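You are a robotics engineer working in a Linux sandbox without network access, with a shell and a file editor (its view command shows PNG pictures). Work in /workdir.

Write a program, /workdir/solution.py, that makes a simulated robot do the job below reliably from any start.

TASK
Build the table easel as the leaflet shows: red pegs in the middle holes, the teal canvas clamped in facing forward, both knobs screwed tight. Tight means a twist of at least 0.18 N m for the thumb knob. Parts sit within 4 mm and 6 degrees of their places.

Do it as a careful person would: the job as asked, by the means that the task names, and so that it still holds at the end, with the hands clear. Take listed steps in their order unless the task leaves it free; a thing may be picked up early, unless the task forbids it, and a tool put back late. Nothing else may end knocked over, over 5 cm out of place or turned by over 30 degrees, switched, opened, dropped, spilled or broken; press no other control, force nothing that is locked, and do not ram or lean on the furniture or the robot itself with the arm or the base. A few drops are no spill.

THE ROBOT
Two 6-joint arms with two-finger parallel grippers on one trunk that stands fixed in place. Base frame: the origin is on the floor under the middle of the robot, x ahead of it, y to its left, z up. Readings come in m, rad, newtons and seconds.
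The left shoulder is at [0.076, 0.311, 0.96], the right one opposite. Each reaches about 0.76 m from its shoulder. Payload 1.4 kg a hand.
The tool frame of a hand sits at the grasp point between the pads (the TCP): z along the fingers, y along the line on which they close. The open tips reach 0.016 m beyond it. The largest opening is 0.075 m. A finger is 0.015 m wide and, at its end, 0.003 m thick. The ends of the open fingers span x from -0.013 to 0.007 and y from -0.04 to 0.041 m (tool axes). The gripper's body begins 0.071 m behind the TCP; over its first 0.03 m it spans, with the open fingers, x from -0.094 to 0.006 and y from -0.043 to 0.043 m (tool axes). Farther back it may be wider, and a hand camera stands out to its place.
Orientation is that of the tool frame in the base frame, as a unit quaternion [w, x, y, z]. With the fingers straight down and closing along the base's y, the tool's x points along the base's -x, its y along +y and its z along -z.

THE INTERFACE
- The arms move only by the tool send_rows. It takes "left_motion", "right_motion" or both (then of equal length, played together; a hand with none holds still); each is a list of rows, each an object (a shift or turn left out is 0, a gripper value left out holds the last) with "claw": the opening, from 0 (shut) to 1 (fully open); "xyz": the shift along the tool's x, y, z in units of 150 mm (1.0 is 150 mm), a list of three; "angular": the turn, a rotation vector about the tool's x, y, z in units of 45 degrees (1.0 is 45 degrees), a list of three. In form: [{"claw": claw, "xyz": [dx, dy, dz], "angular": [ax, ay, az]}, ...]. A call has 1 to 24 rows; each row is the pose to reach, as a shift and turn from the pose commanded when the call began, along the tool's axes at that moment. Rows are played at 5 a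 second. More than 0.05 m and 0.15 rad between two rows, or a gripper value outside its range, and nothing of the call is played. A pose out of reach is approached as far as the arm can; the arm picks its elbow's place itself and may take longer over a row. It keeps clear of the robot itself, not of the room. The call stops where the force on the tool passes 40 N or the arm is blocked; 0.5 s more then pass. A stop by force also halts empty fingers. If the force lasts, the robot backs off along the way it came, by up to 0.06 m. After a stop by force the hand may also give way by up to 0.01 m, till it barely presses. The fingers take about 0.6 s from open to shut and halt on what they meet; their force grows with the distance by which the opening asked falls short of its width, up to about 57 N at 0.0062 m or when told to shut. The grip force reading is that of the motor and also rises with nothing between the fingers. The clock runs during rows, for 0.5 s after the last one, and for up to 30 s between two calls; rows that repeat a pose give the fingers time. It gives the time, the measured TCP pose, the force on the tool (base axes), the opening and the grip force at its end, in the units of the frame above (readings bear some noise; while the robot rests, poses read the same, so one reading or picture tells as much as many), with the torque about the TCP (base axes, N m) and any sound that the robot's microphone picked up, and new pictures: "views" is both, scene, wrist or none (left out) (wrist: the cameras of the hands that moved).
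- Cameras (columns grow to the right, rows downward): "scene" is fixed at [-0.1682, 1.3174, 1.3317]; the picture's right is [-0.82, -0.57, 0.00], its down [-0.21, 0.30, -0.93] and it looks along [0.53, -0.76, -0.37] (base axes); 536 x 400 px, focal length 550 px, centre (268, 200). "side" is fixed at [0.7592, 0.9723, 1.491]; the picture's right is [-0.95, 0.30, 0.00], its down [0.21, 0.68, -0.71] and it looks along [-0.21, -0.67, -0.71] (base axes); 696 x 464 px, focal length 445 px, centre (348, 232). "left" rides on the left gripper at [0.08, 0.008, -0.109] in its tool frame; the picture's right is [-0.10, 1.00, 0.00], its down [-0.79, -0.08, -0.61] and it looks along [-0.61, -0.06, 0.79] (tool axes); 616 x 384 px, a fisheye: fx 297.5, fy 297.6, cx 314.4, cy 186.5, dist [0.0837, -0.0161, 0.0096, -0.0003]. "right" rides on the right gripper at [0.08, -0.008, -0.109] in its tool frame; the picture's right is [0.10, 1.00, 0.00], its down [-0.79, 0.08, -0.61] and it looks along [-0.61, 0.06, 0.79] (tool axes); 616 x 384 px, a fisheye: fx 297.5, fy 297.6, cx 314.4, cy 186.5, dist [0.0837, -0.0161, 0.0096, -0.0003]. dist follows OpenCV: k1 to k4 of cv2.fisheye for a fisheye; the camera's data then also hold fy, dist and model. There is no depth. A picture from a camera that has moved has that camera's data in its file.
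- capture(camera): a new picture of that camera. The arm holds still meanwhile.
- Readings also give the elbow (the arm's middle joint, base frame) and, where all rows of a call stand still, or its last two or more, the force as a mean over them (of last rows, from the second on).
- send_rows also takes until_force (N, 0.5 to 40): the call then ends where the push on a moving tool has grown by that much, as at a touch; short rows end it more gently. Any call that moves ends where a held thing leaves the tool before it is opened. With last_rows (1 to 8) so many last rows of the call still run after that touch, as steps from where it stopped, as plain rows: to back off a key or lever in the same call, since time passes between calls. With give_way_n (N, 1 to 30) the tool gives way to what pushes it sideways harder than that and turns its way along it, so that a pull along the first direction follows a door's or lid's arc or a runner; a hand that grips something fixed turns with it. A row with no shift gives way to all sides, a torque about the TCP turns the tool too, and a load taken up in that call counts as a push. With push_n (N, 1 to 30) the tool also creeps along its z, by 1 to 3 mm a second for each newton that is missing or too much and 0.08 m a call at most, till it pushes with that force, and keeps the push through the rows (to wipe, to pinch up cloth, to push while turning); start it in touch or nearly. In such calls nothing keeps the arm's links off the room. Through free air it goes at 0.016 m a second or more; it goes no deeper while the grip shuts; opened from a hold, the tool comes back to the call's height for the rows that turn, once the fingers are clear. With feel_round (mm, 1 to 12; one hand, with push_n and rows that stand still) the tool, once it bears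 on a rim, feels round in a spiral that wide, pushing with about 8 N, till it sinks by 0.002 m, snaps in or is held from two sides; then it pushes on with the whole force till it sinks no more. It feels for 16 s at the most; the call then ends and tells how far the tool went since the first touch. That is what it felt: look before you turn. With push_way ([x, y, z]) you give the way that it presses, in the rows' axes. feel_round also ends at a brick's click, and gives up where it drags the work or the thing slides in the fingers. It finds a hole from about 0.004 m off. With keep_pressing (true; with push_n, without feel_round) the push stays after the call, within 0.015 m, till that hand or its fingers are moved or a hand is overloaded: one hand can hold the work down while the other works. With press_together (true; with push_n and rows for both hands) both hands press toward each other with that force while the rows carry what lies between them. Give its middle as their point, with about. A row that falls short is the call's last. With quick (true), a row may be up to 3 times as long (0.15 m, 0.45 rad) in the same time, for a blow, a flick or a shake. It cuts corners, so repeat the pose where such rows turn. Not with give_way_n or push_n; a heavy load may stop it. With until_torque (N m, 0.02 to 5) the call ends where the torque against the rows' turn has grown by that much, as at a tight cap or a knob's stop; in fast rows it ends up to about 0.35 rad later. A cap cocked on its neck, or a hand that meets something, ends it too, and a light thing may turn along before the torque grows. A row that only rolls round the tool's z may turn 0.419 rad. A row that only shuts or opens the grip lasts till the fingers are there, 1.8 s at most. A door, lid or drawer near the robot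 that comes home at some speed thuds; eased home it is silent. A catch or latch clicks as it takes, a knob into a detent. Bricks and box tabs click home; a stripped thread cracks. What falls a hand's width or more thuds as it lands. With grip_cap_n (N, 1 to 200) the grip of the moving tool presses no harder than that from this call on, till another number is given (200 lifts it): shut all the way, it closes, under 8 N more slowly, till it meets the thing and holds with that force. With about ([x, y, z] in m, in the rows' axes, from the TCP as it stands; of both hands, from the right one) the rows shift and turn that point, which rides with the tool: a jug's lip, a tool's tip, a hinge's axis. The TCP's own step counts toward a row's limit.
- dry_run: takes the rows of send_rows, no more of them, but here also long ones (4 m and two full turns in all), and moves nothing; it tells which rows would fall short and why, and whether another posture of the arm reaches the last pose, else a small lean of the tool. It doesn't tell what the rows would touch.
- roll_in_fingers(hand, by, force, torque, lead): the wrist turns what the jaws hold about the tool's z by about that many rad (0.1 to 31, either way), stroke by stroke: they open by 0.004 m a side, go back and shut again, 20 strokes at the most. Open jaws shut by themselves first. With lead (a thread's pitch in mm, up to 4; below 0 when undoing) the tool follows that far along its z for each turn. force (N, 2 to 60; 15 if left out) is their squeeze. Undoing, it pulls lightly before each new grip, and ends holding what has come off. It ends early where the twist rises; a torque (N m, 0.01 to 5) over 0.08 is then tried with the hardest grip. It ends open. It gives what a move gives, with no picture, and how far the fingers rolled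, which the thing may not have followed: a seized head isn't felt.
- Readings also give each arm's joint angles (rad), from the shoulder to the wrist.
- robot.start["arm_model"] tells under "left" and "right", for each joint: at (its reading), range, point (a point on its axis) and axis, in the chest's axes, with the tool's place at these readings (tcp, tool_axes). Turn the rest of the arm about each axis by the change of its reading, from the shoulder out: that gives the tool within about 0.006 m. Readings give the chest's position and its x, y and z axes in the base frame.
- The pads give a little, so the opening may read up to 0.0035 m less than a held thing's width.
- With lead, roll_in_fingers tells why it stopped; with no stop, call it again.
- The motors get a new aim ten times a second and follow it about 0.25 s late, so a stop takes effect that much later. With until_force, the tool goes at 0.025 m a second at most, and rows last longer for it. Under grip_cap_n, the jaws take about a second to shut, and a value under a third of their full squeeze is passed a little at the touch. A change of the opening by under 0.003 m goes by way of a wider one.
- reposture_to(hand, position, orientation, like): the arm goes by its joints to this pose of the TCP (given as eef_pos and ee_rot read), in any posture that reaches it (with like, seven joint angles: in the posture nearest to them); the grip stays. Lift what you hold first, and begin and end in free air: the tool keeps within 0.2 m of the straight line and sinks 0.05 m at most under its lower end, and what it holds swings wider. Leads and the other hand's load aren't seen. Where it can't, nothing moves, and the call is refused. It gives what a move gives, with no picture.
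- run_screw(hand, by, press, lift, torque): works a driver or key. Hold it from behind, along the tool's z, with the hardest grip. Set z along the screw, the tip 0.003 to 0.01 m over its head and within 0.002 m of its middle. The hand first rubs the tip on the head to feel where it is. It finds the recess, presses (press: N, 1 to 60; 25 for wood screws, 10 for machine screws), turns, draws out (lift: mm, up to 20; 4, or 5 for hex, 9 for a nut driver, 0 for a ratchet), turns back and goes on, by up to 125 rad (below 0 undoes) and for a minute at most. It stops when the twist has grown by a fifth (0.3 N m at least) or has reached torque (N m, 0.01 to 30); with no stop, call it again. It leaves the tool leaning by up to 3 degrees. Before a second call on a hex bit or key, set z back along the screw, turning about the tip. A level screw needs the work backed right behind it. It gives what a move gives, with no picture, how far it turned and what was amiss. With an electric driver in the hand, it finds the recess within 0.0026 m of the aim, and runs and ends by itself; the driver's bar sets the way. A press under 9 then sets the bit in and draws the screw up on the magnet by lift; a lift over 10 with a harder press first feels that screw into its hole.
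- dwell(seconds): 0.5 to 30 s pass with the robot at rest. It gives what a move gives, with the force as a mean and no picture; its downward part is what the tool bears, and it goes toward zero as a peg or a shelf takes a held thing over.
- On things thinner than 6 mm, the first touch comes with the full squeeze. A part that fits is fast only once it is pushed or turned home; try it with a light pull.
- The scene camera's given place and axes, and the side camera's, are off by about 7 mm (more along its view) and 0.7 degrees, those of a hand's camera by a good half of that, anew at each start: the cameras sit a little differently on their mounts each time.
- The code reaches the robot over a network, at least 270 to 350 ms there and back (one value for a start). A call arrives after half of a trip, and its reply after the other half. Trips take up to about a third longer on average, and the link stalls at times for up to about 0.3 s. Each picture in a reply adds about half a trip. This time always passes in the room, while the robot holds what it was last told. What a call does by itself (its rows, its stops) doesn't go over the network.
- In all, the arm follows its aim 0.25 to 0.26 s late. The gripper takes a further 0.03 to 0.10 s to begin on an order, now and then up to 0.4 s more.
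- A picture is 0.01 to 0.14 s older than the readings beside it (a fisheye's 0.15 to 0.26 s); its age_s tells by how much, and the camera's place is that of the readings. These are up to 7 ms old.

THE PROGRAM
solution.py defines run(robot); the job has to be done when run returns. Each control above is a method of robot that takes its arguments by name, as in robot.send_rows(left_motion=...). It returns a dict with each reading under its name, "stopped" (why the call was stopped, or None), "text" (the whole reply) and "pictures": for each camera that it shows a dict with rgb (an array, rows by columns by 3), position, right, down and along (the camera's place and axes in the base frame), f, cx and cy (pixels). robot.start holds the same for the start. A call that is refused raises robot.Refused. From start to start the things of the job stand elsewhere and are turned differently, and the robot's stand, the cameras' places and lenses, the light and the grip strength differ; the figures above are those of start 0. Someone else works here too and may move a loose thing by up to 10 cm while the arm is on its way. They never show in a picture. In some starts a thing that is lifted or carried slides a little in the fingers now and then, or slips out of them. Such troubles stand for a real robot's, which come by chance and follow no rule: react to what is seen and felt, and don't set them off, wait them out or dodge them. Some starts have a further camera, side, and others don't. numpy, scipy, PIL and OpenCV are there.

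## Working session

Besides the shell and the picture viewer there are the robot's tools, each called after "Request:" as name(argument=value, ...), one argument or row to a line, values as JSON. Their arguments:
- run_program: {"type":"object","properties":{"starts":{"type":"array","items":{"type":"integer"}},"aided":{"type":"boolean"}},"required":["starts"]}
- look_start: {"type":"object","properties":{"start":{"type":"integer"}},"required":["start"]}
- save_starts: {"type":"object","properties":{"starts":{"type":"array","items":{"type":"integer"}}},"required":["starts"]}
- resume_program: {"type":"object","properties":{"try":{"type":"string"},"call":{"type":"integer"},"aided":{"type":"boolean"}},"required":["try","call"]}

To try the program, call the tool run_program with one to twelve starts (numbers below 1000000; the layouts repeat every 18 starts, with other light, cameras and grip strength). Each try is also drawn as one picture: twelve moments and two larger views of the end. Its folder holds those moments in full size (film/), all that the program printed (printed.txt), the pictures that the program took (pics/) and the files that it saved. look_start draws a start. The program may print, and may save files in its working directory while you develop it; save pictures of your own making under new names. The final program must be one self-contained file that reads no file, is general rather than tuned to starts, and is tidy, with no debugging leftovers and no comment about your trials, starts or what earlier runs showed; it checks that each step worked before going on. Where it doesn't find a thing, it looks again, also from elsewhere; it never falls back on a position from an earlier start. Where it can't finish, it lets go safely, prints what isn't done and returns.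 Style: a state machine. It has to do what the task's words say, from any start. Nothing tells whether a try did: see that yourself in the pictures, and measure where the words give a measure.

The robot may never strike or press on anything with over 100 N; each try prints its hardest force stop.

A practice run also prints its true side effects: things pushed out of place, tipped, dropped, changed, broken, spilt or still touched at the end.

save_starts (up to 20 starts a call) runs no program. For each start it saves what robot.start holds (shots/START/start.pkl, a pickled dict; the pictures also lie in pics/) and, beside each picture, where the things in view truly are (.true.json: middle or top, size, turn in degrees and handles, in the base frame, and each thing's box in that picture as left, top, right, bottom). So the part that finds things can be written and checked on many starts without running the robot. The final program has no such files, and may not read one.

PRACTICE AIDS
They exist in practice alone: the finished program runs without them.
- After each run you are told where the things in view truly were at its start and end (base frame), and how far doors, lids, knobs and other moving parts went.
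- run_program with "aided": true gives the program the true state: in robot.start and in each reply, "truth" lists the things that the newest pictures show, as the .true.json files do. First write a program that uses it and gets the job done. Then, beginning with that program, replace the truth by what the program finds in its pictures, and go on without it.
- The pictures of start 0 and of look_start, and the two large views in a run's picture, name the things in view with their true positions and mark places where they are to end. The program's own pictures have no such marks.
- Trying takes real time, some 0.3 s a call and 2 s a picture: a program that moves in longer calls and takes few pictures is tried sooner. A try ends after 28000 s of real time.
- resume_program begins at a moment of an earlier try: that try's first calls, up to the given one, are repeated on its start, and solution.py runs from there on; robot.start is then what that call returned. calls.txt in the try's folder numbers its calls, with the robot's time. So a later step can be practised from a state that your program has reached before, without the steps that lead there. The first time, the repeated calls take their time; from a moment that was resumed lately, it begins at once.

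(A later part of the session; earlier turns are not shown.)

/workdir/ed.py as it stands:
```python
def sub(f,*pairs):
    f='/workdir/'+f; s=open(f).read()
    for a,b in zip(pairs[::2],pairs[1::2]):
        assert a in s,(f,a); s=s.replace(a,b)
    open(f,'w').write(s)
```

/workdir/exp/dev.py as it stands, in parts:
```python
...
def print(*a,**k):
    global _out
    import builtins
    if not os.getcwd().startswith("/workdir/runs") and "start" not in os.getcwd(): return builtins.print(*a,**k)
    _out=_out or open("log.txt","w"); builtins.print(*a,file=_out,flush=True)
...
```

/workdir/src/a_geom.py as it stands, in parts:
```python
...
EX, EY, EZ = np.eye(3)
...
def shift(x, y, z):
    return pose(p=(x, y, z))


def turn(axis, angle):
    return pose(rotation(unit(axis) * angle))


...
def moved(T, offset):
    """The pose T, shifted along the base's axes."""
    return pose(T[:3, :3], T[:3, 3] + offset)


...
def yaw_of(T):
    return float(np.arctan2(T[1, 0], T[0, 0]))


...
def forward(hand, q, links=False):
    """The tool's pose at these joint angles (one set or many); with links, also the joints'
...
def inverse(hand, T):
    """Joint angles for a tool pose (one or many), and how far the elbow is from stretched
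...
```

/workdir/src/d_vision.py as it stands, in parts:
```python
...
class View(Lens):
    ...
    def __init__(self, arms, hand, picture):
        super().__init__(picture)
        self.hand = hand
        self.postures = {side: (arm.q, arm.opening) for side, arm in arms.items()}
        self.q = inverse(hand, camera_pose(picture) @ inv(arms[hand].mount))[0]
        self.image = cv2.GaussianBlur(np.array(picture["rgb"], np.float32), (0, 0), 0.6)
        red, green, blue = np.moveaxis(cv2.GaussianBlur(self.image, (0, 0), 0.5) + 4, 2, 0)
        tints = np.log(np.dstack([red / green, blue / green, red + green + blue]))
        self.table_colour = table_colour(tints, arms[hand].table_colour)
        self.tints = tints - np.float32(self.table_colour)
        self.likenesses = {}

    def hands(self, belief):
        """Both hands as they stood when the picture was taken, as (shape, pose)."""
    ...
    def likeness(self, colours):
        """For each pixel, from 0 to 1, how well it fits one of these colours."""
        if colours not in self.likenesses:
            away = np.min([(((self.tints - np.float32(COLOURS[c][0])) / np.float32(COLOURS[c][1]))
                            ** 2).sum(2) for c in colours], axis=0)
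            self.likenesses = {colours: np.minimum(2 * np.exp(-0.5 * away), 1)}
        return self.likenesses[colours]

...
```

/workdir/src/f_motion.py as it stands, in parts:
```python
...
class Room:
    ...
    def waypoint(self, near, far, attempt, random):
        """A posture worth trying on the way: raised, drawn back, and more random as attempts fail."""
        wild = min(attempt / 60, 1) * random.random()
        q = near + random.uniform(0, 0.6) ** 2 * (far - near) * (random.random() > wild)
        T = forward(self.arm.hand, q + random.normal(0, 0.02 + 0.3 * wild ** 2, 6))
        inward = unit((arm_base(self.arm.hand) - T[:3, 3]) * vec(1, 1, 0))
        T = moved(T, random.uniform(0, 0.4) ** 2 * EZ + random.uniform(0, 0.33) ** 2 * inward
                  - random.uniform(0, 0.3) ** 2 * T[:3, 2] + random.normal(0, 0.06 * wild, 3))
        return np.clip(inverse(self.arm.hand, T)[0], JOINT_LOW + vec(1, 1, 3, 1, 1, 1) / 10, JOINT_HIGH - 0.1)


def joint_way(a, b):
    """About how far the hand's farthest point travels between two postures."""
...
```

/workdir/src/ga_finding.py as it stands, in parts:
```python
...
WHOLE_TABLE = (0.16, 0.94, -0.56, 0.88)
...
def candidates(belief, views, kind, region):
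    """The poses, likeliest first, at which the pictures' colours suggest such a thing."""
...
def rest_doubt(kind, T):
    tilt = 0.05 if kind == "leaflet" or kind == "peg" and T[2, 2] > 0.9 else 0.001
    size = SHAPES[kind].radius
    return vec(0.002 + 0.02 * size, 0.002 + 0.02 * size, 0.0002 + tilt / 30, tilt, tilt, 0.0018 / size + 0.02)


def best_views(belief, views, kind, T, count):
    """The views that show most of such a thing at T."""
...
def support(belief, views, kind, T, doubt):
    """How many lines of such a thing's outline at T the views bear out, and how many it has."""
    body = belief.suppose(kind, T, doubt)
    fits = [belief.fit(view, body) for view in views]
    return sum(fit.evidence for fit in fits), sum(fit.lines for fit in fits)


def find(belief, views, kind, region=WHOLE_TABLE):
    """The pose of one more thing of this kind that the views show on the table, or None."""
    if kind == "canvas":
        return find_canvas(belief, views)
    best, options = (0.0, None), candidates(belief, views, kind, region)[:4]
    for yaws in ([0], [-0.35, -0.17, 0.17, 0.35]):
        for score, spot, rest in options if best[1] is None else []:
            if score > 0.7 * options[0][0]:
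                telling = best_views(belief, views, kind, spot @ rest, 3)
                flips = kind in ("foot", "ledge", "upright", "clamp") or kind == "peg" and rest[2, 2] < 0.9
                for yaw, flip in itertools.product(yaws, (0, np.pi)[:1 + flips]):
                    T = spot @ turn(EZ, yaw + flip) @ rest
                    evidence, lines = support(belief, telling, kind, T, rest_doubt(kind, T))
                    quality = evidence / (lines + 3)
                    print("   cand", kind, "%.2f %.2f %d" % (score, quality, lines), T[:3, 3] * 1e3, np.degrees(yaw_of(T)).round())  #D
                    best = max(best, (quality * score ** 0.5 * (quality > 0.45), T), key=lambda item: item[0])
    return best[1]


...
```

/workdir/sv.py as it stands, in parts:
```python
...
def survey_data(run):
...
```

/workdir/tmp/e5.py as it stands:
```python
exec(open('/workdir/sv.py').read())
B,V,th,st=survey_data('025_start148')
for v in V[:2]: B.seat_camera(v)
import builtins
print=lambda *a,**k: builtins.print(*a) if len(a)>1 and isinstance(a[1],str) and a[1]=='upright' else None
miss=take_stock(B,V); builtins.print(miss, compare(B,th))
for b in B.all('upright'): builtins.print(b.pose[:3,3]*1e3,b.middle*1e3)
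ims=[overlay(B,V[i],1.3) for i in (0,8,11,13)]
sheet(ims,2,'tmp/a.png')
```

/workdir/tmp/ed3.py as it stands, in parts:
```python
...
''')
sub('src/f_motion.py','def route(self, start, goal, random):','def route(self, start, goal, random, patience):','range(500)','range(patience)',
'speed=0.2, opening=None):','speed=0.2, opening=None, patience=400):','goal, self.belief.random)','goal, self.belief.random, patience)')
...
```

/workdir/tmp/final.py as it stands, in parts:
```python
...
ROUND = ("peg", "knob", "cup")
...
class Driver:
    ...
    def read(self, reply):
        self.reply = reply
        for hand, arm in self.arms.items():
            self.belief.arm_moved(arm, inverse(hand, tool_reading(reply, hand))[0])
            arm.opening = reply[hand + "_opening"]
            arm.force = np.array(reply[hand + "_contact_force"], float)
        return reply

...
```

View /workdir/tmp/a.png

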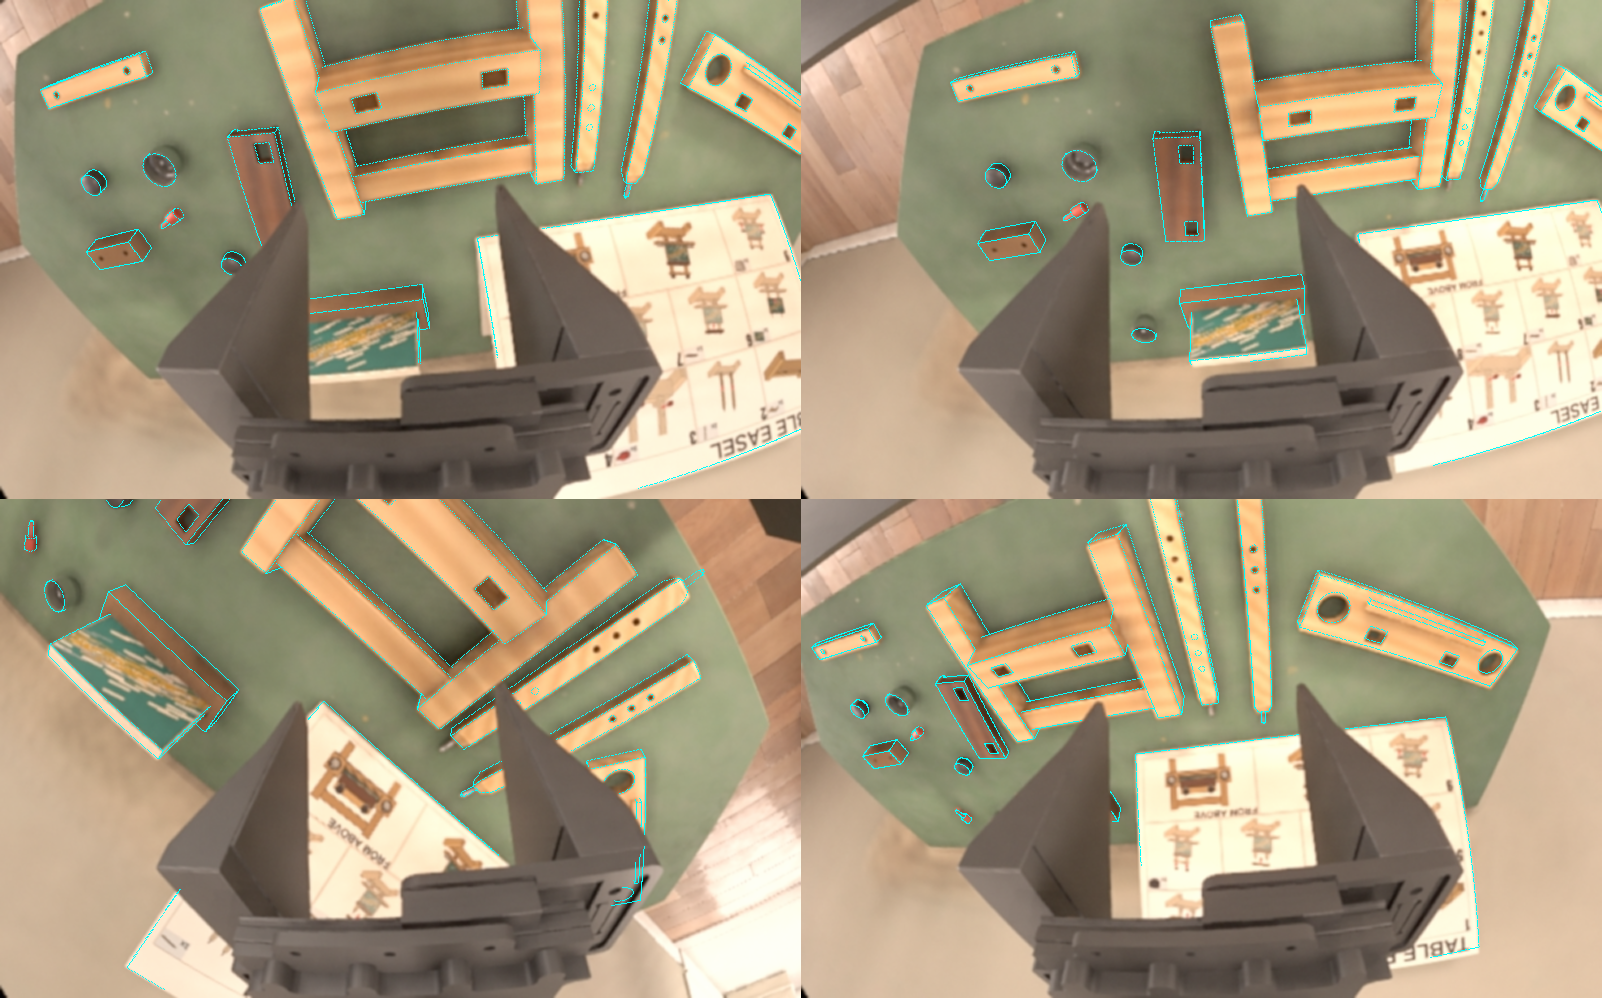

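```bash
cd /workdir && export OMP_NUM_THREADS=1 OPENBLAS_NUM_THREADS=1; cat > tmp/e7.py <<'E'
exec(open('/workdir/sv.py').read())
np.set_printoptions(precision=2,suppress=True,formatter=None)
B,V,th,st=survey_data('025_start148')
v=V[13]
for x,y in ((300,95),(303,105),(308,130),(352,100),(354,130),(470,95),(255,80),(420,230),(200,125)):
    print(x,y,v.image[y,x],v.tints[y,x],v.likeness(('wood',))[y,x])
E
PYTHONPATH=$PYTHONPATH:/workdir python3 tmp/e7.py; cat src/c_parts.py; sed -n 110,222p src/d_vision.py
```

```text
300 95 [254.69 210.78 128.94] [ 0.22 -0.16  0.57] 0.14550716
303 105 [255.   219.27 140.02] [ 0.18 -0.12  0.6 ] 0.047122244
308 130 [254.97 218.85 139.57] [ 0.18 -0.12  0.6 ] 0.04853959
352 100 [254.83 195.27 116.05] [ 0.29 -0.19  0.53] 0.68468094
354 130 [254.97 207.9  128.73] [ 0.23 -0.15  0.57] 0.20306553
470 95 [249.54 170.48 101.96] [ 0.4  -0.19  0.44] 1.0
255 80 [254.86 181.27 111.02] [ 0.36 -0.16  0.49] 1.0
420 230 [75.75 62.75 52.72] [ 0.21  0.15 -0.52] 8.069047e-05
200 125 [245.09 164.57  97.51] [ 0.42 -0.19  0.42] 1.0
from b_shapes import *

# ---------------------------------------------------------------- the parts, in metres

TABLE_Z = 0.74
LEAN = rad(12)
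POST_X = 0.05
POST_LENGTH, STUD_END, MIDDLE_HOLE = 0.2455, 0.267, 0.070
MORTISE_DEPTH = 0.0378
CUP_X, CANVAS_X = 0.106, 0.076

# The top of the foot's cross bar, with z along the uprights and y to the back.
BAR = shift(0, -0.0132, 0.0548) @ turn(EX, -LEAN)
ON_SIDE = turn(EX, np.pi / 2)
BOTH = (-1, 1)

SHAPES = {
    "foot": Shape(
        [slab(0.028, 0.205, 0, 0.034, x=s * 0.099) for s in BOTH]
        + [slab(0.174, 0.030, 0.007, 0.027, y=0.0776), apply(BAR, slab(0.170, 0.038, -0.044, 0))],
        [(apply(BAR, oblong(0.0204, 0.0144, 0, s * POST_X)), BAR[:3, 2]) for s in BOTH]),
    "upright": Shape(
        [slab(0.020, 0.014, 0, 0.234),
         np.vstack([oblong(0.020, 0.014, 0.234), oblong(0.012, 0.0075, POST_LENGTH)]),
         turned((0.0026, POST_LENGTH), (0.0026, STUD_END - 0.003), (0.0008, STUD_END))],
        [(apply(shift(0, 0, MIDDLE_HOLE + k * 0.02) @ ON_SIDE, circle(0.0033, s * 0.007, sides=12)),
          -s * EY) for s in BOTH for k in (-1, 0, 1)]),
    "peg": Shape([turned((0.007, 0), (0.007, 0.016)),
                  turned((0.0015, -0.02), (0.0029, -0.016), (0.0029, 0))]),
    "ledge": Shape(
        [slab(0.262, 0.058, 0, 0.014), slab(0.152, 0.005, 0.014, 0.020, y=-0.020)],
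        [(oblong(0.0213, 0.015, 0.014, s * POST_X, 0.014), EZ) for s in BOTH]
        + [(circle(0.0165, 0.014, s * CUP_X, -0.001, 32), EZ) for s in BOTH]),
    "canvas": Shape([slab(2 * CANVAS_X, 0.016, 0, 0.102)]),
    "clamp": Shape(
        [slab(0.140, 0.048, 0.004, 0.017), slab(0.140, 0.005, 0, 0.004, y=-0.0215)],
        [(oblong(0.021, 0.015, 0.017, s * POST_X, 0.009), EZ) for s in BOTH]),
    "rail": Shape([slab(0.140, 0.022, 0, 0.012)],
                  [(circle(0.0036, 0.012, s * POST_X, 0, 12), EZ) for s in BOTH]),
    "knob": Shape([turned((0.0078, 0), (0.0078, 0.005)),
                   turned((0.0136, 0.005), (0.0136, 0.0175), (0.009, 0.0193), (0.003, 0.020))]),
    "cup": Shape([turned((0.0135, 0), (0.0157, 0.003), (0.0157, 0.013)),
                  turned((0.019, 0.013), (0.019, 0.028))], plain_above=0.02),
    "peg block": Shape([slab(0.084, 0.032, 0, 0.026)]),
    "canvas block": Shape([slab(0.176, 0.060, 0, 0.026)]),
    "leaflet": Shape([[(s * 0.21, y, z) for s in BOTH
                       for y, z in ((-0.0965, 0), (0.045, 0.265), (0.048, 0.263), (-0.093, 0))]]),
}
PAINTING = Shape([slab(0.1504, 0.0002, 0.0008, 0.1012, y=-0.008)])

# How each part lies on the table, and the turns about its z axis that leave it the same.
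LYING = {kind: np.eye(4) for kind in SHAPES}
LYING.update(upright=shift(0, 0, 0.007) @ ON_SIDE, peg=shift(0, 0, 0.007) @ ON_SIDE)
SYMMETRY = {"upright": 2, "rail": 2, "peg": 24, "knob": 24, "cup": 24}
SPINS = {kind: np.array([turn(EZ, 2 * np.pi * k / SYMMETRY.get(kind, 1))
                         for k in range(SYMMETRY.get(kind, 1))]) for kind in SHAPES}
ROUND = ("peg", "knob", "cup")


THREADED = ("ledge", "clamp", "rail")


class Place:
    """Where a part belongs, in the foot's frame. It goes in along its own -z, first meets the
    easel at the distance entry from there, and slides the distance drop by its own weight.
    A covered part lies under the ledge, where it can be pushed but not gripped."""

    def __init__(self, kind, x, y, z, entry, turned_by=np.eye(4)):
        self.kind, self.entry, self.drop = kind, entry, 0.004 * (kind == "cup")
        self.local = BAR @ shift(x, y, z - MORTISE_DEPTH) @ turned_by
        self.body, self.done, self.covered = None, False, False


def leaflet_steps():
    """The places in the leaflet's order, step by step."""
    shelf = MIDDLE_HOLE + 0.021
    return [[Place("upright", s * POST_X, 0, 0, MORTISE_DEPTH) for s in BOTH],
            [Place("peg", s * POST_X, -0.007, MIDDLE_HOLE, 0.020, ON_SIDE) for s in BOTH],
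            [Place("ledge", 0, -0.014, shelf - 0.014, STUD_END - shelf + 0.014)],
            [Place("canvas", 0, -0.016, shelf, 0.006)],
            [Place("clamp", 0, -0.009, shelf + 0.098, STUD_END - shelf - 0.098)],
            [Place("rail", 0, 0, POST_LENGTH, STUD_END - POST_LENGTH)],
            [Place("knob", s * POST_X, 0, POST_LENGTH + 0.012, STUD_END - POST_LENGTH - 0.012)
             for s in BOTH],
            [Place("cup", s * CUP_X, -0.015, shelf - 0.014, 0.014) for s in BOTH]]


SEATS = {step[0].kind: step[0].local for step in leaflet_steps()}


def overlap(kind, T):
    """How far a part at this pose on the foot would be sunk into the parts that bear or guide it."""
    middle = SHAPES[kind].middle
    x, y, z = apply(inv(SEATS[kind]) @ T, middle) - middle
    return max(-z, np.hypot(x, y) * (kind in THREADED))


# A finger by its cross-sections: level along the tool's z, thickness, back edge.
FINGER_LEVELS = ((0.0154, 0.0024, -0.0067), (-0.0117, 0.0073, -0.0266),
                 (-0.0494, 0.023, -0.084), (-0.063, 0.0231, -0.098))
FINGER_FRONT, FULL_OPENING = 0.006, 0.0749


def finger_shape(side):
    a, b, c, d = (np.array([(x, y, z) for x in (FINGER_FRONT, back) for y in (0, side * thick)])
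                  for z, thick, back in FINGER_LEVELS)
    return Shape([np.vstack([a, b]), np.vstack([b, c, d])], crease=np.pi)


FINGERS = {side: finger_shape(side) for side in BOTH}
PALM = Shape([box(-0.094, 0.007, -0.045, 0.045, -0.105, -0.067),
              turned((0.033, -0.20), (0.033, -0.105))[::2] + vec(-0.044, 0, 0)])
CAMERA = Shape([np.vstack([box(0.076, 0.088, -0.024, 0.024, -0.142, -0.093),
                           box(0.065, 0.103, -0.024, 0.024, -0.128, -0.109)]),
                box(-0.02, 0.07, -0.014, 0.014, -0.132, -0.110)])
TRUNK = Shape([box(-0.12, 0.155, -0.40, 0.40, 0.80, 0.95)])


@functools.cache
def jaws(opening):
    """Both fingers as one shape, at an opening in whole millimetres."""
    return Shape([solid.corners + s * opening / 2000 * EY
                  for s in BOTH for solid in FINGERS[s].solids], crease=np.pi)
    return pose(u @ vt, picture["position"])


def hidden(eye, points, placed, grown):
    """Which points lie behind one of the placed shapes, given as (shape, pose)."""
    result = np.zeros(len(points), bool)
    rays = points - eye
    lengths = (rays ** 2).sum(1)
    for shape, T in placed:
        toward = apply(T, shape.middle) - eye
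        nearest = np.clip(rays @ toward / lengths, 0, 1)[:, None] * rays - toward
        near = np.flatnonzero(((nearest ** 2).sum(1) < (shape.radius + grown) ** 2) & ~result)
        if len(near):
            back = inv(T)
            result[near] = shape.hides(apply(back, eye), apply(back, points[near]), grown)
    return result


# ---------------------------------------------------------------- fitting a shape to a picture's edges

class Outline:
    """The edges of a placed shape that a camera should see, as short search lines."""

    def __init__(self, view, camera, shape, T, pivot, others, alike):
        to_camera, eye = inv(camera) @ T, camera[:3, 3]
        k, points, outward, contour = shape.edges_seen_from(apply(inv(T), eye))
        seen = apply(to_camera, points)
        pixels = view.project(seen)
        run = (view.project(seen + 1e-5 * shape.tangents[k] @ to_camera[:3, :3].T) - pixels) / 1e-5
        length = np.linalg.norm(run, axis=1) * shape.spacing[k]
        spacing = np.clip(length.sum() / 260, 2.0, 7.0)
        use = np.flatnonzero(shape.lots[k] < length / spacing)
        use = use[~shape.hides(apply(inv(T), eye), shape.points[k[use]], -0.0003)]
        self.whole = len(use)
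        use = use[view.inside(pixels[use]) & (seen[use, 2] > 0.015)]
        use = use[~hidden(eye, apply(T, points[use]), others, 0.0015)]
        k, seen, self.pixels, run = k[use], seen[use], pixels[use], run[use]
        points, outward = apply(T, points[use]), outward[use] @ T[:3, :3].T
        normals = run[:, ::-1] * vec(-1, 1) / (np.linalg.norm(run, axis=1, keepdims=True) + 1e-9)
        slope = np.stack([((view.project(seen + 1e-5 * e) - self.pixels) * normals).sum(1)
                          for e in camera[:3, :3]], 1) / 1e-5
        sign = np.where((slope * outward).sum(1) < 0, -1.0, 1.0)[:, None]
        self.normals, slope = normals * sign, slope * sign
        self.jacobian = np.hstack([slope, np.cross(points - pivot, slope)])
        beyond = eye + 6 * (points + 0.002 * outward - eye)
        self.contour, self.rim = contour[use], shape.rim[k]
        self.free = self.contour & ~hidden(eye, beyond, alike + [(shape, T)], 0.0)
        self.weight = np.where(self.free | self.rim, 1.0, 0.4) * np.minimum(spacing / 4, 1)
        self.scale = np.median(np.linalg.norm(slope, axis=1)) if len(use) else 1.0

    def search(self, view, reach, colours):
        inner = np.where(self.contour | self.rim, 1.0, 0.6)
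        self.offsets, self.scores = view.edge_peaks(self.pixels, self.normals, reach, colours,
                                                    inner, self.free * 1.0)

    def agreement(self, motions, blur):
        """For each motion, line and edge found there, how well the moved line meets that edge."""
        misses = (motions @ self.jacobian.T)[..., None] - self.offsets
        return self.scores * np.exp(-0.5 * np.minimum((misses / blur) ** 2, 30))

    def best_motion(self, start, spread, blurs, random):
        """The likeliest small motion of the shape and its precision; the shape is expected at
        the motion start, with this covariance."""
        prior = np.linalg.inv(spread)

        def worth(motions, blur):
            fit = np.log(0.1 + self.agreement(motions, blur).sum(2)) @ self.weight
            return 0.5 * fit - 0.5 * (((motions - start) @ prior) * (motions - start)).sum(1)

        motions = np.zeros((1, 6))
        if blurs[0] > 1.5:
            draws = random.standard_normal((500, 6)) * random.uniform(0.3, 1.5, (500, 1))
            motions = np.vstack([motions, start + draws @ np.linalg.cholesky(spread).T])
            motions = motions[np.argsort(-worth(motions, blurs[0]))[:10]]
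        J = self.jacobian
        for blur in blurs:
            share = self.agreement(motions, blur)
            share *= self.weight[:, None] / (0.1 + share.sum(2, keepdims=True)) / blur ** 2
            precision = (J.T * share.sum(2)[:, None]) @ J
            pull = (share * self.offsets).sum(2) @ J + prior @ start
            motions = np.linalg.solve(precision + prior, pull[..., None])[..., 0]
        best = np.argmax(worth(motions, blurs[-1]))
        return motions[best], precision[best]


GOOD_FIT, FAIR_FIT, NO_FIT = 0.62, 0.47, 0.27


class Fit:
    """A shape's pose fitted to one picture. motion is how far it went from the expected pose
    (a shift of the pivot and a turn); quality is the share of its outline that was found."""

    def __init__(self, view, camera, shape, T, colours, spread, others, alike, random):
        self.pivot = pivot = apply(T, shape.middle)
        self.motion, self.precision = np.zeros(6), np.zeros((6, 6))
        self.quality = self.evidence = self.lines = self.share = 0.0
        doubt = None
        for _ in range(4):
            step = shift(*(pivot + self.motion[:3])) @ pose(rotation(self.motion[3:])) @ shift(*-pivot)
            outline = Outline(view, camera, shape, step @ T, pivot + self.motion[:3], others, alike)
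            if len(outline.pixels) < 8:
                self.quality = self.evidence = self.lines = self.share = 0.0
                return
            J = outline.jacobian
            if doubt is None:
                doubt = np.percentile(np.sqrt(((J @ spread) * J).sum(1)), 80)
            finest = max(0.7, 0.0002 * outline.scale)
            outline.search(view, int(np.clip(2.5 * doubt + 2.5, 3, 45)), colours)
            blurs = np.geomspace(np.clip(doubt / 2.5, 1.5 * finest, 7), finest, 6)
            motion, self.precision = outline.best_motion(-self.motion, spread, blurs, random)
            self.motion = self.motion + motion
            found = np.minimum(2 * outline.agreement(motion[None], 1.3 * finest)[0].max(1), 1)
            firm = outline.weight * np.where(outline.free | outline.rim, 1.0, 0.4)
```

```bash
cd /workdir && export OMP_NUM_THREADS=1 OPENBLAS_NUM_THREADS=1; cat > tmp/ed1.py <<'E'
from ed import sub
sub('src/d_vision.py',
"""        self.tints = tints - np.float32(self.table_colour)
""","""        self.tints = tints - np.float32(self.table_colour)
        glaring_wood = (red > 255) & (self.tints[..., 1] < -0.04) & (self.tints[..., 0] < 0.4)
        self.tints[glaring_wood, 0] = 0.4
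""")
sub('src/f_motion.py',
"""        wild = min(attempt / 60, 1) * random.random()
""","""        wild = min(attempt / 60, 1) * random.random()
        if wild > 0.8:
            T = forward(self.arm.hand, near)
            return inverse(self.arm.hand, moved(T, 0.025 * random.choice([EZ, -T[:3, 2]])))[0]
""")
sub('src/ga_finding.py',
"""    best, options = (0.0, None), candidates(belief, views, kind, region)[:4]
    for yaws in ([0], [-0.35, -0.17, 0.17, 0.35]):
        for score, spot, rest in options if best[1] is None else []:
            if score > 0.7 * options[0][0]:
                telling = best_views(belief, views, kind, spot @ rest, 3)
                flips = kind in ("foot", "ledge", "upright", "clamp") or kind == "peg" and rest[2, 2] < 0.9
                for yaw, flip in itertools.product(yaws, (0, np.pi)[:1 + flips]):
                    T = spot @ turn(EZ, yaw + flip) @ rest
                    evidence, lines = support(belief, telling, kind, T, rest_doubt(kind, T))
                    quality = evidence / (lines + 3)
                    print("   cand", kind, "%.2f %.2f %d" % (score, quality, lines), T[:3, 3] * 1e3, np.degrees(yaw_of(T)).round())  #D
                    best = max(best, (quality * score ** 0.5 * (quality > 0.45), T), key=lambda item: item[0])
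    return best[1]
""","""    options, best = candidates(belief, views, kind, region)[:4], []
    options = [option for option in options if option[0] > 0.7 * options[0][0]]
    for yaws in ([0], [-0.35, -0.17, 0.17, 0.35]):
        best = best or best_borne_out(belief, views, kind, options, [turn(EZ, yaw) for yaw in yaws])
    if kind == "upright":
        best = best_borne_out(belief, views, kind, best, [shift(0, 0.012 * k, 0) for k in range(-2, 3)])
    return next((spot @ rest for _, spot, rest in best), None)
""",
'''def find(belief, views, kind, region=WHOLE_TABLE):
''','''def best_borne_out(belief, views, kind, options, changes):
    """Of these candidates, changed in these ways and turned either way round, the one whose
    outline the views show best: a list of one, or of none."""
    most, best = 0.0, []
    for score, spot, rest in options:
        telling = best_views(belief, views, kind, spot @ rest, 3)
        flips = kind in ("foot", "ledge", "upright", "clamp") or kind in ROUND and abs(rest[2, 2]) < 0.9
        for change, flip in itertools.product(changes, (0, np.pi)[:1 + flips]):
            changed = spot @ change @ turn(EZ, flip)
            T = changed @ rest
            evidence, lines = support(belief, telling, kind, T, rest_doubt(kind, T))
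            quality = evidence / (lines + 3)
            print("   cand", kind, "%.2f %.2f %d" % (score, quality, lines), T[:3, 3] * 1e3, np.degrees(yaw_of(T)).round())  #D
            if quality > 0.45 and quality * score ** 0.5 > most:
                most, best = quality * score ** 0.5, [(score, changed, rest)]
    return best


def find(belief, views, kind, region=WHOLE_TABLE):
''')
E
PYTHONPATH=$PYTHONPATH:/workdir python3 tmp/ed1.py; grep -n "def inverse" -A32 src/a_geom.py;  PYTHONPATH=$PYTHONPATH:/workdir python3 tmp/e5.py; grep -n "Trouble\|^== \(FETCH\|SWEEP\|TIDY\|ARRANGE\|CLEAR\)\|push\|  far\|take" runs/025_start158/log.txt | cut -c1-200 | head -120
```

```text
142:def inverse(hand, T):
143-    """Joint angles for a tool pose (one or many), and how far the elbow is from stretched
144-    (below 0: out of reach)."""
145-    x, y, z = np.moveaxis(T[..., :3, :3] @ WRIST_IN_TOOL + T[..., :3, 3] - arm_base(hand), -1, 0)
146-    q0 = np.arctan2(y, x)
147-    M = axis_turns(2, -q0) @ T[..., :3, :3] @ TOOL_DOWN
148-    pitch = np.arctan2(M[..., 0, 2], M[..., 2, 2])
149-    q4 = -np.arcsin(np.clip(M[..., 1, 2], -1, 1))
150-    q5 = np.arctan2(M[..., 1, 0], M[..., 1, 1])
151-    r = np.hypot(x, y) - 0.02 + WRIST_LINK * np.sin(pitch)
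152-    h = z + WRIST_LINK * np.cos(pitch)
153-    fore, kink = np.hypot(*FOREARM), np.arctan2(FOREARM[1], FOREARM[0])
154-    cos_bend = (r * r + h * h - UPPER_ARM ** 2 - fore ** 2) / (2 * UPPER_ARM * fore)
155-    bend = np.arccos(np.clip(cos_bend, -1, 1))
156-    q1 = np.arctan2(r, h) - np.arctan2(fore * np.sin(bend), UPPER_ARM + fore * np.cos(bend))
157-    q2 = bend + kink
158-    q = np.stack([q0, q1, q2, wrap(pitch - q1 - q2 + np.pi), q4, q5], -1)
159-    return q, bend - np.maximum(cos_bend - 1, 0)
160-
161-
162-def joint_room(q, bend):
163-    """How far the joints keep from their limits. A nearly stretched arm is hard to steer, so the
164-    elbow's bend counts for less."""
165-    return np.minimum(np.minimum(q - JOINT_LOW, JOINT_HIGH - q).min(-1), 0.55 * bend - 0.037)
   cand upright 0.83 0.82 315 [ 230.6  448.0  747.0] 88.0
   cand upright 0.83 0.64 318 [ 497.4  440.0  747.0] -92.0
   cand upright 0.80 0.85 278 [ 489.0  500.1  747.0] -95.0
   cand upright 0.80 0.82 295 [ 223.0  523.9  747.0] 85.0
   cand upright 0.80 0.75 301 [ 465.4  440.0  747.0] -92.0
   cand upright 0.80 0.73 305 [ 198.6  448.0  747.0] 88.0
   cand upright 0.80 0.92 302 [ 255.0  519.9  747.0] 85.0
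   cand upright 0.80 0.74 293 [ 521.0  496.1  747.0] -95.0
   cand upright 0.80 0.74 314 [ 278.9  517.7  747.0] 85.0
   cand upright 0.80 0.62 303 [ 544.9  494.0  747.0] -95.0
   cand upright 0.80 0.76 316 [ 267.0  518.8  747.0] 85.0
   cand upright 0.80 0.65 305 [ 532.9  495.1  747.0] -95.0
   cand upright 0.80 0.92 302 [ 255.0  519.9  747.0] 85.0
   cand upright 0.80 0.74 293 [ 521.0  496.1  747.0] -95.0
   cand upright 0.80 0.93 302 [ 243.1  520.9  747.0] 85.0
   cand upright 0.80 0.79 285 [ 509.0  497.2  747.0] -95.0
   cand upright 0.80 0.82 295 [ 231.1  522.0  747.0] 85.0
   cand upright 0.80 0.84 278 [ 497.1  498.3  747.0] -95.0
   cand upright 0.83 0.84 314 [ 230.6  448.0  747.0] 88.0
   cand upright 0.83 0.64 318 [ 497.4  440.0  747.0] -92.0
   cand upright 0.81 0.75 301 [ 465.4  440.0  747.0] -92.0
   cand upright 0.81 0.74 304 [ 198.6  448.0  747.0] 88.0
   cand upright 0.83 0.62 332 [ 254.5  447.2  747.0] 88.0
   cand upright 0.83 0.55 332 [ 521.4  439.3  747.0] -92.0
   cand upright 0.83 0.70 326 [ 242.6  447.6  747.0] 88.0
   cand upright 0.83 0.59 331 [ 509.4  439.7  747.0] -92.0
   cand upright 0.83 0.84 314 [ 230.6  448.0  747.0] 88.0
   cand upright 0.83 0.64 319 [ 497.4  440.0  747.0] -92.0
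   cand upright 0.83 0.82 312 [ 218.6  448.3  747.0] 88.0
   cand upright 0.83 0.67 315 [ 485.4  440.4  747.0] -92.0
   cand upright 0.83 0.72 303 [ 206.6  448.7  747.0] 88.0
   cand upright 0.83 0.74 303 [ 473.5  440.8  747.0] -92.0
[] foo 0/0 upr 2/0 peg 2/2 cup 8/0 upr 2/1 peg 4/1 cup 2/0 led 2/0 can 1/0 cla 1/0 rai 2/1 kno 3/0 kno 3/0 can 2/0 peg 4/180 <<<< lea 5/3
[ 251.2  521.7  747.1] [ 384.3  511.1  747.1]
[ 227.9  449.8  747.0] [ 361.4  445.9  747.0]
58:== SWEEP upright 0 call 26 t 52 cpu 18
59:  far [('canvas', array([ 750.3,  116.8,  796.9]))]
61:  take upright 1.42 left 59 skew 0 
69:== SWEEP upright 0 call 35 t 88 cpu 20
70:  far [('canvas', array([ 750.0,  117.6,  796.8]))]
103:== SWEEP upright 0 call 43 t 106 cpu 23
104:  far [('canvas', array([ 749.7,  117.7,  796.8]))]
106:  take upright 1.44 left 54 skew 0 
114:== SWEEP upright 0 call 51 t 121 cpu 24
115:  far [('canvas', array([ 749.7,  117.6,  796.6]))]
123:  push canvas block left [  -2.2   -9.8    0.0] 20 [ 748.7  118.8  752.7] [([0.756, 0.113, 0.753], -103.0, 0)]
125:  pushed [ 746.4  107.8  752.7] off [  -8.7    0.3   -0.0    0.0    0.0    0.3] [([0.755, 0.104, 0.753], -103.0, 0)] [   2.6   -8.1    6.2   -1.0   -0.7    0.6]
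127:== SWEEP upright 0 call 65 t 157 cpu 26
128:  far [('canvas', array([ 748.9,  106.9,  796.5]))]
135:  push canvas block left [  -2.0   -9.8    0.0] 20 [ 747.1  109.0  752.7] [([0.755, 0.104, 0.753], -103.0, 0)]
137:  pushed [ 746.2  101.6  752.7] off [ -12.6    0.5   -0.0    0.0   -0.0   -0.4] [([0.754, 0.097, 0.753], -103.0, 0)] [  -1.1    1.4   -3.6   -0.9    0.2   -0.0]
139:== SWEEP upright 0 call 81 t 195 cpu 27
140:  far [('canvas', array([ 747.5,  101.5,  796.5]))]
146:  push canvas block left [  -9.8    2.2    0.0] 30 [ 745.9  101.9  752.7] [([0.754, 0.097, 0.753], -103.0, 0)]
148:  pushed [ 729.4  110.1  752.7] off [   0.0    0.0    0.0    0.0    0.0    0.0] [([0.738, 0.103, 0.753], -112.0, 0)] [  -2.2    5.1    0.4    1.9    0.7   -0.2]
157:== SWEEP upright 0 call 108 t 276 cpu 33
158:  far [('canvas', array([ 730.3,  107.5,  796.5]))]
166:  push canvas block left [  -3.7   -9.3    0.0] 30 [ 729.9  107.6  752.8] [([0.738, 0.103, 0.753], -112.0, 0)]
168:  pushed [ 722.7   88.3  752.8] off [  -9.4    0.3   -0.0    0.0    0.0    0.9] [([0.731, 0.084, 0.753], -112.0, 0)] [  -0.0   -0.1    0.1   -0.0   -0.0   -0.0]
170:== SWEEP upright 0 call 123 t 313 cpu 35
171:  far [('canvas', array([ 724.0,   89.9,  796.6]))]
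177:  push canvas block left [  -9.4    3.5    0.0] 30 [ 723.4   88.0  752.8] [([0.731, 0.084, 0.753], -112.0, 0)]
179:  pushed [ 706.3   95.9  752.8] off [   2.9   -0.3   -0.0   -0.0   -0.0   -1.3] [([0.714, 0.093, 0.753], -122.0, 0)] [   0.0   -0.3   -0.1   -0.1   -0.0   -0.2]
181:== SWEEP upright 0 call 139 t 357 cpu 38
182:  far [('canvas', array([ 708.9,   99.7,  796.6]))]
190:  push canvas block left [  -8.5    5.2    0.0] 10 [ 707.0   97.6  752.8] [([0.714, 0.093, 0.753], -122.0, 0)]
192:  pushed [ 699.6  102.1  752.8] off [   0.0    1.3    0.0   -0.0    0.0    0.6] [([0.707, 0.097, 0.753], -122.0, 0)] [  -0.0   -0.1   -0.2   -0.1    0.0   -0.1]
194:== SWEEP upright 0 call 153 t 392 cpu 40
195:  far [('canvas', array([ 703.0,  103.4,  796.5]))]
203:  push canvas block left [  -5.1   -8.6    0.0] 10 [ 699.6  102.5  752.9] [([0.707, 0.097, 0.753], -122.0, 0)]
205:  pushed [ 698.7  101.2  752.9] off [  -8.4   -0.1    0.0   -0.0    0.0    0.1] [([0.706, 0.096, 0.753], -122.0, 0)] [  -0.0   -0.1   -0.1   -0.0    0.0    0.0]
207:== SWEEP upright 0 call 169 t 434 cpu 42
208:  far []
214:== FETCH upright 0 call 180 t 463 cpu 44
216:  take upright 0.93 left 17 skew 0 
263:== FETCH upright 0 call 225 t 562 cpu 51
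265:  take upright 0.31 left 31 skew 0 [ 556.7  323.3  747.0]
275:== FETCH upright 0 call 243 t 603 cpu 52
277:== ARRANGE upright 0 call 243 t 603 cpu 52
289:== FETCH upright 0 call 258 t 647 cpu 64
291:  take upright 1.19 left 14 skew 0 
330:== SWEEP peg 2 call 295 t 718 cpu 67
331:  far []
333:== FETCH peg 2 call 295 t 718 cpu 67
335:  take peg 1.14 left 1 skew 0 
406:== SWEEP peg 3 call 381 t 957 cpu 86
407:  far []
409:== TIDY peg 3 call 381 t 957 cpu 86
411:== TIDY peg 3 call 381 t 957 cpu 86
413:== TIDY peg 3 call 381 t 957 cpu 86
415:== TIDY peg 3 call 381 t 957 cpu 86
417:== TIDY peg 3 call 381 t 957 cpu 86
419:== TIDY peg 3 call 381 t 957 cpu 86
421:== TIDY peg 3 call 381 t 957 cpu 86
423:== TIDY peg 3 call 381 t 957 cpu 86
425:== FETCH peg 3 call 381 t 957 cpu 86
427:  take peg 0.81 right 13 skew 0 [ 516.8 -168.6  747.0]
520:== SWEEP peg 3 call 459 t 1180 cpu 107
521:  far []
523:== FETCH peg 3 call 459 t 1180 cpu 107
525:  take peg 1.00 left 2 skew 0 
579:== SWEEP ledge 4 call 498 t 1265 cpu 113
580:  far []
582:== FETCH ledge 4 call 498 t 1265 cpu 113
584:  take ledge 1.22 left 110 skew 0 
685:== SWEEP canvas 5 call 572 t 1455 cpu 126
686:  far []
688:== FETCH canvas 5 call 572 t 1455 cpu 127
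690:== CLEAR canvas 5 call 572 t 1455 cpu 128
699:Trouble while trying to move a part out of the way: the cup is not where it was
795:== SWEEP canvas 5 call 658 t 1733 cpu 164
796:  far []
798:== FETCH canvas 5 call 658 t 1733 cpu 164
800:  take canvas 0.37 right 18 skew -8 
802:Trouble while trying to pick up the next part: the canvas block is not where it was
803:   at lose:2249 < confirm:2374 < grip:2384 < pick:2415 < pick:3528 < take:3507 < fetch:3557
881:== SWEEP canvas 5 call 727 t 1948 cpu 185
882:  far []
884:== FETCH canvas 5 call 727 t 1948 cpu 185
886:  take canvas 0.35 right 14 skew -16 
917:== SWEEP clamp 6 call 759 t 2012 cpu 191
918:  far []
921:== FETCH clamp 6 call 759 t 2012 cpu 191
923:  take clamp 0.97 left 45 skew 0 [ 504.7  466.1  740.0]
934:== FETCH clamp 6 call 780 t 2067 cpu 195
936:  take clamp 1.17 left 94 skew 0 
1016:== SWEEP rail 7 call 843 t 2213 cpu 206
1017:  far []
1020:== FETCH rail 7 call 843 t 2213 cpu 206
1022:  take rail 1.35 left 2 skew 0 
1071:== SWEEP knob 8 call 886 t 2312 cpu 215
1072:  far []
1075:== FETCH knob 8 call 886 t 2312 cpu 215
1077:  take knob 1.33 left 9 skew 0 
1226:== SWEEP knob 8 call 1058 t 2782 cpu 254
1227:  far []
1230:== FETCH knob 8 call 1058 t 2782 cpu 254
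1232:  take knob 1.34 left 9 skew 0 
1364:== SWEEP knob 9 call 1309 t 3365 cpu 260
1365:  far []
1368:== FETCH knob 9 call 1309 t 3365 cpu 260
1370:  take knob 1.35 left 9 skew 0 
1377:Trouble while trying to pick up the next part: the knob is not where it was
1378:   at lose:2249 < confirm:2374 < grip:2384 < pick:2415 < pick:3528 < take:3507 < fetch:3557
1411:Trouble while trying to look for a thing that is not where it was: the knob is nowhere to be seen
1416:== SWEEP knob 9 call 1348 t 3496 cpu 272
1417:  far []
1420:== FETCH knob 9 call 1348 t 3496 cpu 272
1422:  take knob 1.30 left 11 skew 0 
1434:Trouble while trying to pick up the next part: the knob is not where it was
1435:   at lose:2249 < confirm:2374 < grip:2384 < pick:2415 < pick:3528 < take:3507 < fetch:3557
1471:Trouble while trying to look for a thing that is not where it was: the knob is nowhere to be seen
1476:== SWEEP knob 9 call 1385 t 3626 cpu 285
1477:  far []
1480:== FETCH knob 9 call 1385 t 3626 cpu 285
```

```bash
cd /workdir && export OMP_NUM_THREADS=1 OPENBLAS_NUM_THREADS=1; cat > tmp/ed1.py <<'E'
from ed import sub
sub('src/f_motion.py',
"""        if wild > 0.8:
            T = forward(self.arm.hand, near)
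            return inverse(self.arm.hand, moved(T, 0.025 * random.choice([EZ, -T[:3, 2]])))[0]
""","",
"""random.normal(0, 0.06 * wild, 3))
""","""random.normal(0, 0.06 * wild, 3))
        if wild > 0.8:
            T = forward(self.arm.hand, near)
            T = moved(T, 0.025 * random.choice([EZ, -T[:3, 2]]))
""",
'''raised, drawn back, and more random as attempts fail."""''','''raised, drawn back, and more random as attempts
        fail; now and then a short straight step, as out of a narrow place."""''')
E
PYTHONPATH=$PYTHONPATH:/workdir python3 tmp/ed1.py; (python3 dry.py 4 > tmp/o3.txt 2>&1 &) ; cat moved.py | head -30; python3 moved.py 025_start158 | head -70; sed -n 686,720p runs/025_start158/log.txt | cut -c1-220
```

```text
# when did things truly move (aided runs)
import sys; from lg import *
run=sys.argv[1]; last={}; n=0
for name,kw,r in load(run):
    if name=='note': continue
    if name!='start': n+=1
    if isinstance(r,dict):
        for x in r.get('truth',[]):
            if len(sys.argv)>2 and not any(k in x['name'] for k in sys.argv[2:]): continue
            L=last.setdefault(x['name'],[]); v=(tuple(x['centre']),x['yaw'],x['tilt'])
            if v not in L: L.append(v); print(n,name,x['name'],v)
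0 start easel foot ((0.538, 0.236, 0.769), -178.0, 0)
0 start easel upright ((0.531, 0.405, 0.747), -84.0, 90)
0 start stop peg ((0.474, -0.128, 0.764), -94.0, 0)
0 start palette cup ((0.396, -0.179, 0.754), 16.0, 0)
0 start easel upright ((0.544, 0.456, 0.747), -90.0, 90)
0 start stop peg ((0.641, -0.199, 0.747), 112.0, 90)
0 start palette cup ((0.615, -0.077, 0.754), -168.0, 0)
0 start easel ledge ((0.538, 0.558, 0.75), 165.0, 0)
0 start teal canvas ((0.756, 0.113, 0.797), -103.0, 0)
0 start canvas clamp ((0.45, 0.059, 0.749), 29.0, 0)
0 start head rail ((0.492, -0.043, 0.746), 0.0, 0)
0 start thumb knob ((0.416, -0.12, 0.75), -162.0, 0)
0 start thumb knob ((0.602, -0.011, 0.75), -7.0, 0)
0 start peg block ((0.472, -0.152, 0.753), -94.0, 0)
4 send_rows canvas block ((0.756, 0.113, 0.753), -103.0, 0)
19 send_rows easel leaflet ((0.806, 0.467, 0.873), -94.0, 0)
33 send_rows easel upright ((0.531, 0.404, 0.747), -84.0, 90)
34 send_rows easel upright ((0.528, 0.403, 0.78), -84.0, 91)
36 send_rows easel upright ((0.514, 0.387, 0.773), -88.0, 90)
38 send_rows easel upright ((0.52, 0.385, 0.759), -88.0, 89)
39 send_rows easel upright ((0.516, 0.385, 0.748), -88.0, 89)
40 send_rows easel upright ((0.516, 0.385, 0.748), -88.0, 90)
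41 send_rows easel upright ((0.516, 0.385, 0.747), -88.0, 90)
50 send_rows easel upright ((0.513, 0.384, 0.778), -88.0, 90)
51 capture easel upright ((0.514, 0.384, 0.778), -88.0, 90)
52 send_rows easel upright ((0.79, 0.223, 0.924), -102.0, 2)
54 send_rows easel upright ((0.79, 0.222, 0.925), -102.0, 2)
57 send_rows easel upright ((0.776, 0.214, 0.909), -103.0, 1)
58 capture easel upright ((0.776, 0.213, 0.909), -103.0, 1)
59 send_rows easel upright ((0.777, 0.216, 0.879), -103.0, 1)
61 send_rows easel upright ((0.778, 0.214, 0.876), -103.0, 1)
62 send_rows easel upright ((0.773, 0.199, 0.875), -101.0, 1)
62 send_rows teal canvas ((0.755, 0.105, 0.797), -103.0, 0)
62 send_rows canvas block ((0.755, 0.105, 0.753), -103.0, 0)
63 send_rows easel upright ((0.773, 0.199, 0.874), -102.0, 1)
63 send_rows teal canvas ((0.755, 0.104, 0.797), -103.0, 0)
63 send_rows canvas block ((0.755, 0.104, 0.753), -103.0, 0)
64 send_rows easel upright ((0.772, 0.198, 0.904), -102.0, 1)
66 send_rows easel upright ((0.772, 0.198, 0.905), -102.0, 1)
68 send_rows easel upright ((0.775, 0.205, 0.907), -102.0, 0)
70 send_rows easel upright ((0.776, 0.205, 0.908), -102.0, 0)
71 send_rows easel upright ((0.776, 0.205, 0.909), -102.0, 1)
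73 send_rows easel upright ((0.779, 0.208, 0.909), -102.0, 1)
75 send_rows easel upright ((0.779, 0.209, 0.88), -103.0, 1)
77 send_rows easel upright ((0.778, 0.209, 0.877), -103.0, 1)
78 send_rows easel upright ((0.774, 0.193, 0.875), -102.0, 1)
78 send_rows teal canvas ((0.754, 0.098, 0.797), -103.0, 0)
78 send_rows canvas block ((0.754, 0.097, 0.753), -103.0, 0)
79 send_rows easel upright ((0.775, 0.194, 0.875), -102.0, 1)
80 send_rows easel upright ((0.772, 0.194, 0.903), -102.0, 1)
82 send_rows easel upright ((0.772, 0.194, 0.904), -102.0, 1)
84 send_rows easel upright ((0.669, 0.154, 1.207), -106.0, 11)
85 send_rows easel upright ((0.782, 0.017, 0.917), -104.0, 1)
88 send_rows easel upright ((0.786, 0.019, 0.916), -103.0, 1)
90 send_rows easel upright ((0.788, 0.021, 0.879), -104.0, 1)
92 send_rows easel upright ((0.787, 0.017, 0.874), -104.0, 2)
93 send_rows easel upright ((0.751, 0.025, 0.874), -104.0, 2)
93 send_rows teal canvas ((0.738, 0.103, 0.797), -113.0, 0)
93 send_rows canvas block ((0.738, 0.103, 0.753), -112.0, 0)
94 send_rows easel upright ((0.759, 0.027, 0.874), -104.0, 2)
95 send_rows easel upright ((0.758, 0.028, 0.899), -104.0, 2)
97 send_rows easel upright ((0.332, 0.556, 1.048), -45.0, 67)
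98 send_rows easel upright ((0.214, 0.514, 1.057), -32.0, 80)
103 send_rows easel upright ((0.214, 0.513, 1.057), -32.0, 80)
104 send_rows easel upright ((0.621, 0.191, 0.954), 13.0, 137)
106 send_rows easel upright ((0.597, 0.233, 0.88), -147.0, 95)
107 send_rows easel upright ((0.666, 0.186, 0.956), 155.0, 125)
109 send_rows easel upright ((0.778, 0.2, 0.916), -112.0, 1)
112 send_rows easel upright ((0.779, 0.201, 0.916), -112.0, 1)
115 send_rows easel upright ((0.778, 0.203, 0.91), -112.0, 0)
  far []
== CHOOSE canvas 5 call 572 t 1455 cpu 127
== FETCH canvas 5 call 572 t 1455 cpu 127
  fetch canvas 0.86 False
== CLEAR canvas 5 call 572 t 1455 cpu 128
  clear cup [ 640.8 -175.2  740.0]
  look r 574 foo 0.33/39 lea 0.27/67 led 0.37/36 upr 0.56/32 can 0.24/61 can 0.48/30 rai 0.37/28 cup 0.31/26 kno 0.22/23
  look r 576 foo 0.39/37 lea 0.27/64 led 0.44/34 upr 0.71/22 can 0.25/42 rai 0.46/52 cup 0.35/25 kno 0.24/22
   cand cup 0.20 0.20 24 [ 636.4  -60.7  740.0] 0.0
   cand cup 0.20 0.20 24 [ 636.4  -60.7  740.0] -20.0
   cand cup 0.20 0.20 25 [ 636.4  -60.7  740.0] -10.0
   cand cup 0.20 0.20 24 [ 636.4  -60.7  740.0] 10.0
   cand cup 0.20 0.20 24 [ 636.4  -60.7  740.0] 20.0
Trouble while trying to move a part out of the way: the cup is not where it was
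   at lose:2249 < confirm:2374 < grip:2386 < pick:2415 < pick:3528 < clear:3601
== RECOVER canvas 5 call 576 t 1467 cpu 130
== CHOOSE canvas 5 call 576 t 1467 cpu 130
== SEARCH canvas 5 call 576 t 1467 cpu 130
  look r 578 foo 0.39/103 lea 0.28/92 led 0.38/60 upr 0.29/7 can 0.16/75 cla 0.16/55 rai 0.36/22 cup 0.42/13 kno 0.32/10 kno 0.22/12
  look l 582 foo 0.86/154 led 0.80/14 upr 0.92/12 can 0.77/62 can 0.75/34 cla 0.89/28 rai 0.95/44
  look l 584 foo 0.01/87 lea 0.02/14 led 0.09/12 can 0.01/47 can 0.00/70 cla 0.05/35
  look l 585 foo 0.00/85 lea 0.01/13 led 0.13/11 can 0.01/48 can 0.00/71 cla 0.08/31
   cand canvas block 0.55 0.22 238 [ 812.1  123.0  740.0] -122.0
   cand canvas block 0.54 0.21 231 [ 802.1  135.9  740.0] 58.0
   cand canvas block 0.42 0.21 274 [ 754.1   51.9  740.0] 58.0
   cand canvas block 0.55 0.06 233 [ 807.5  117.8  740.0] -142.0
   cand canvas block 0.55 0.23 239 [ 810.1  120.2  740.0] -131.0
   cand canvas block 0.55 0.19 242 [ 813.7  126.0  740.0] -112.0
   cand canvas block 0.55 0.06 244 [ 814.7  129.4  740.0] -102.0
   cand canvas block 0.54 0.07 221 [ 806.7  141.1  740.0] 38.0
   cand canvas block 0.54 0.09 224 [ 804.1  138.7  740.0] 49.0
   cand canvas block 0.54 0.19 243 [ 800.6  132.9  740.0] 68.0
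   cand canvas block 0.54 0.08 253 [ 799.5  129.5  740.0] 78.0
   cand canvas block 0.42 0.04 282 [ 758.7   57.1  740.0] 38.0
   cand canvas block 0.42 0.07 271 [ 756.1   54.7  740.0] 49.0Traceback (most recent call last):
  File "/workdir/moved.py", line 11, in <module>
    if v not in L: L.append(v); print(n,name,x['name'],v)
                                ~~~~~^^^^^^^^^^^^^^^^^^^^
BrokenPipeError: [Errno 32] Broken pipe
```

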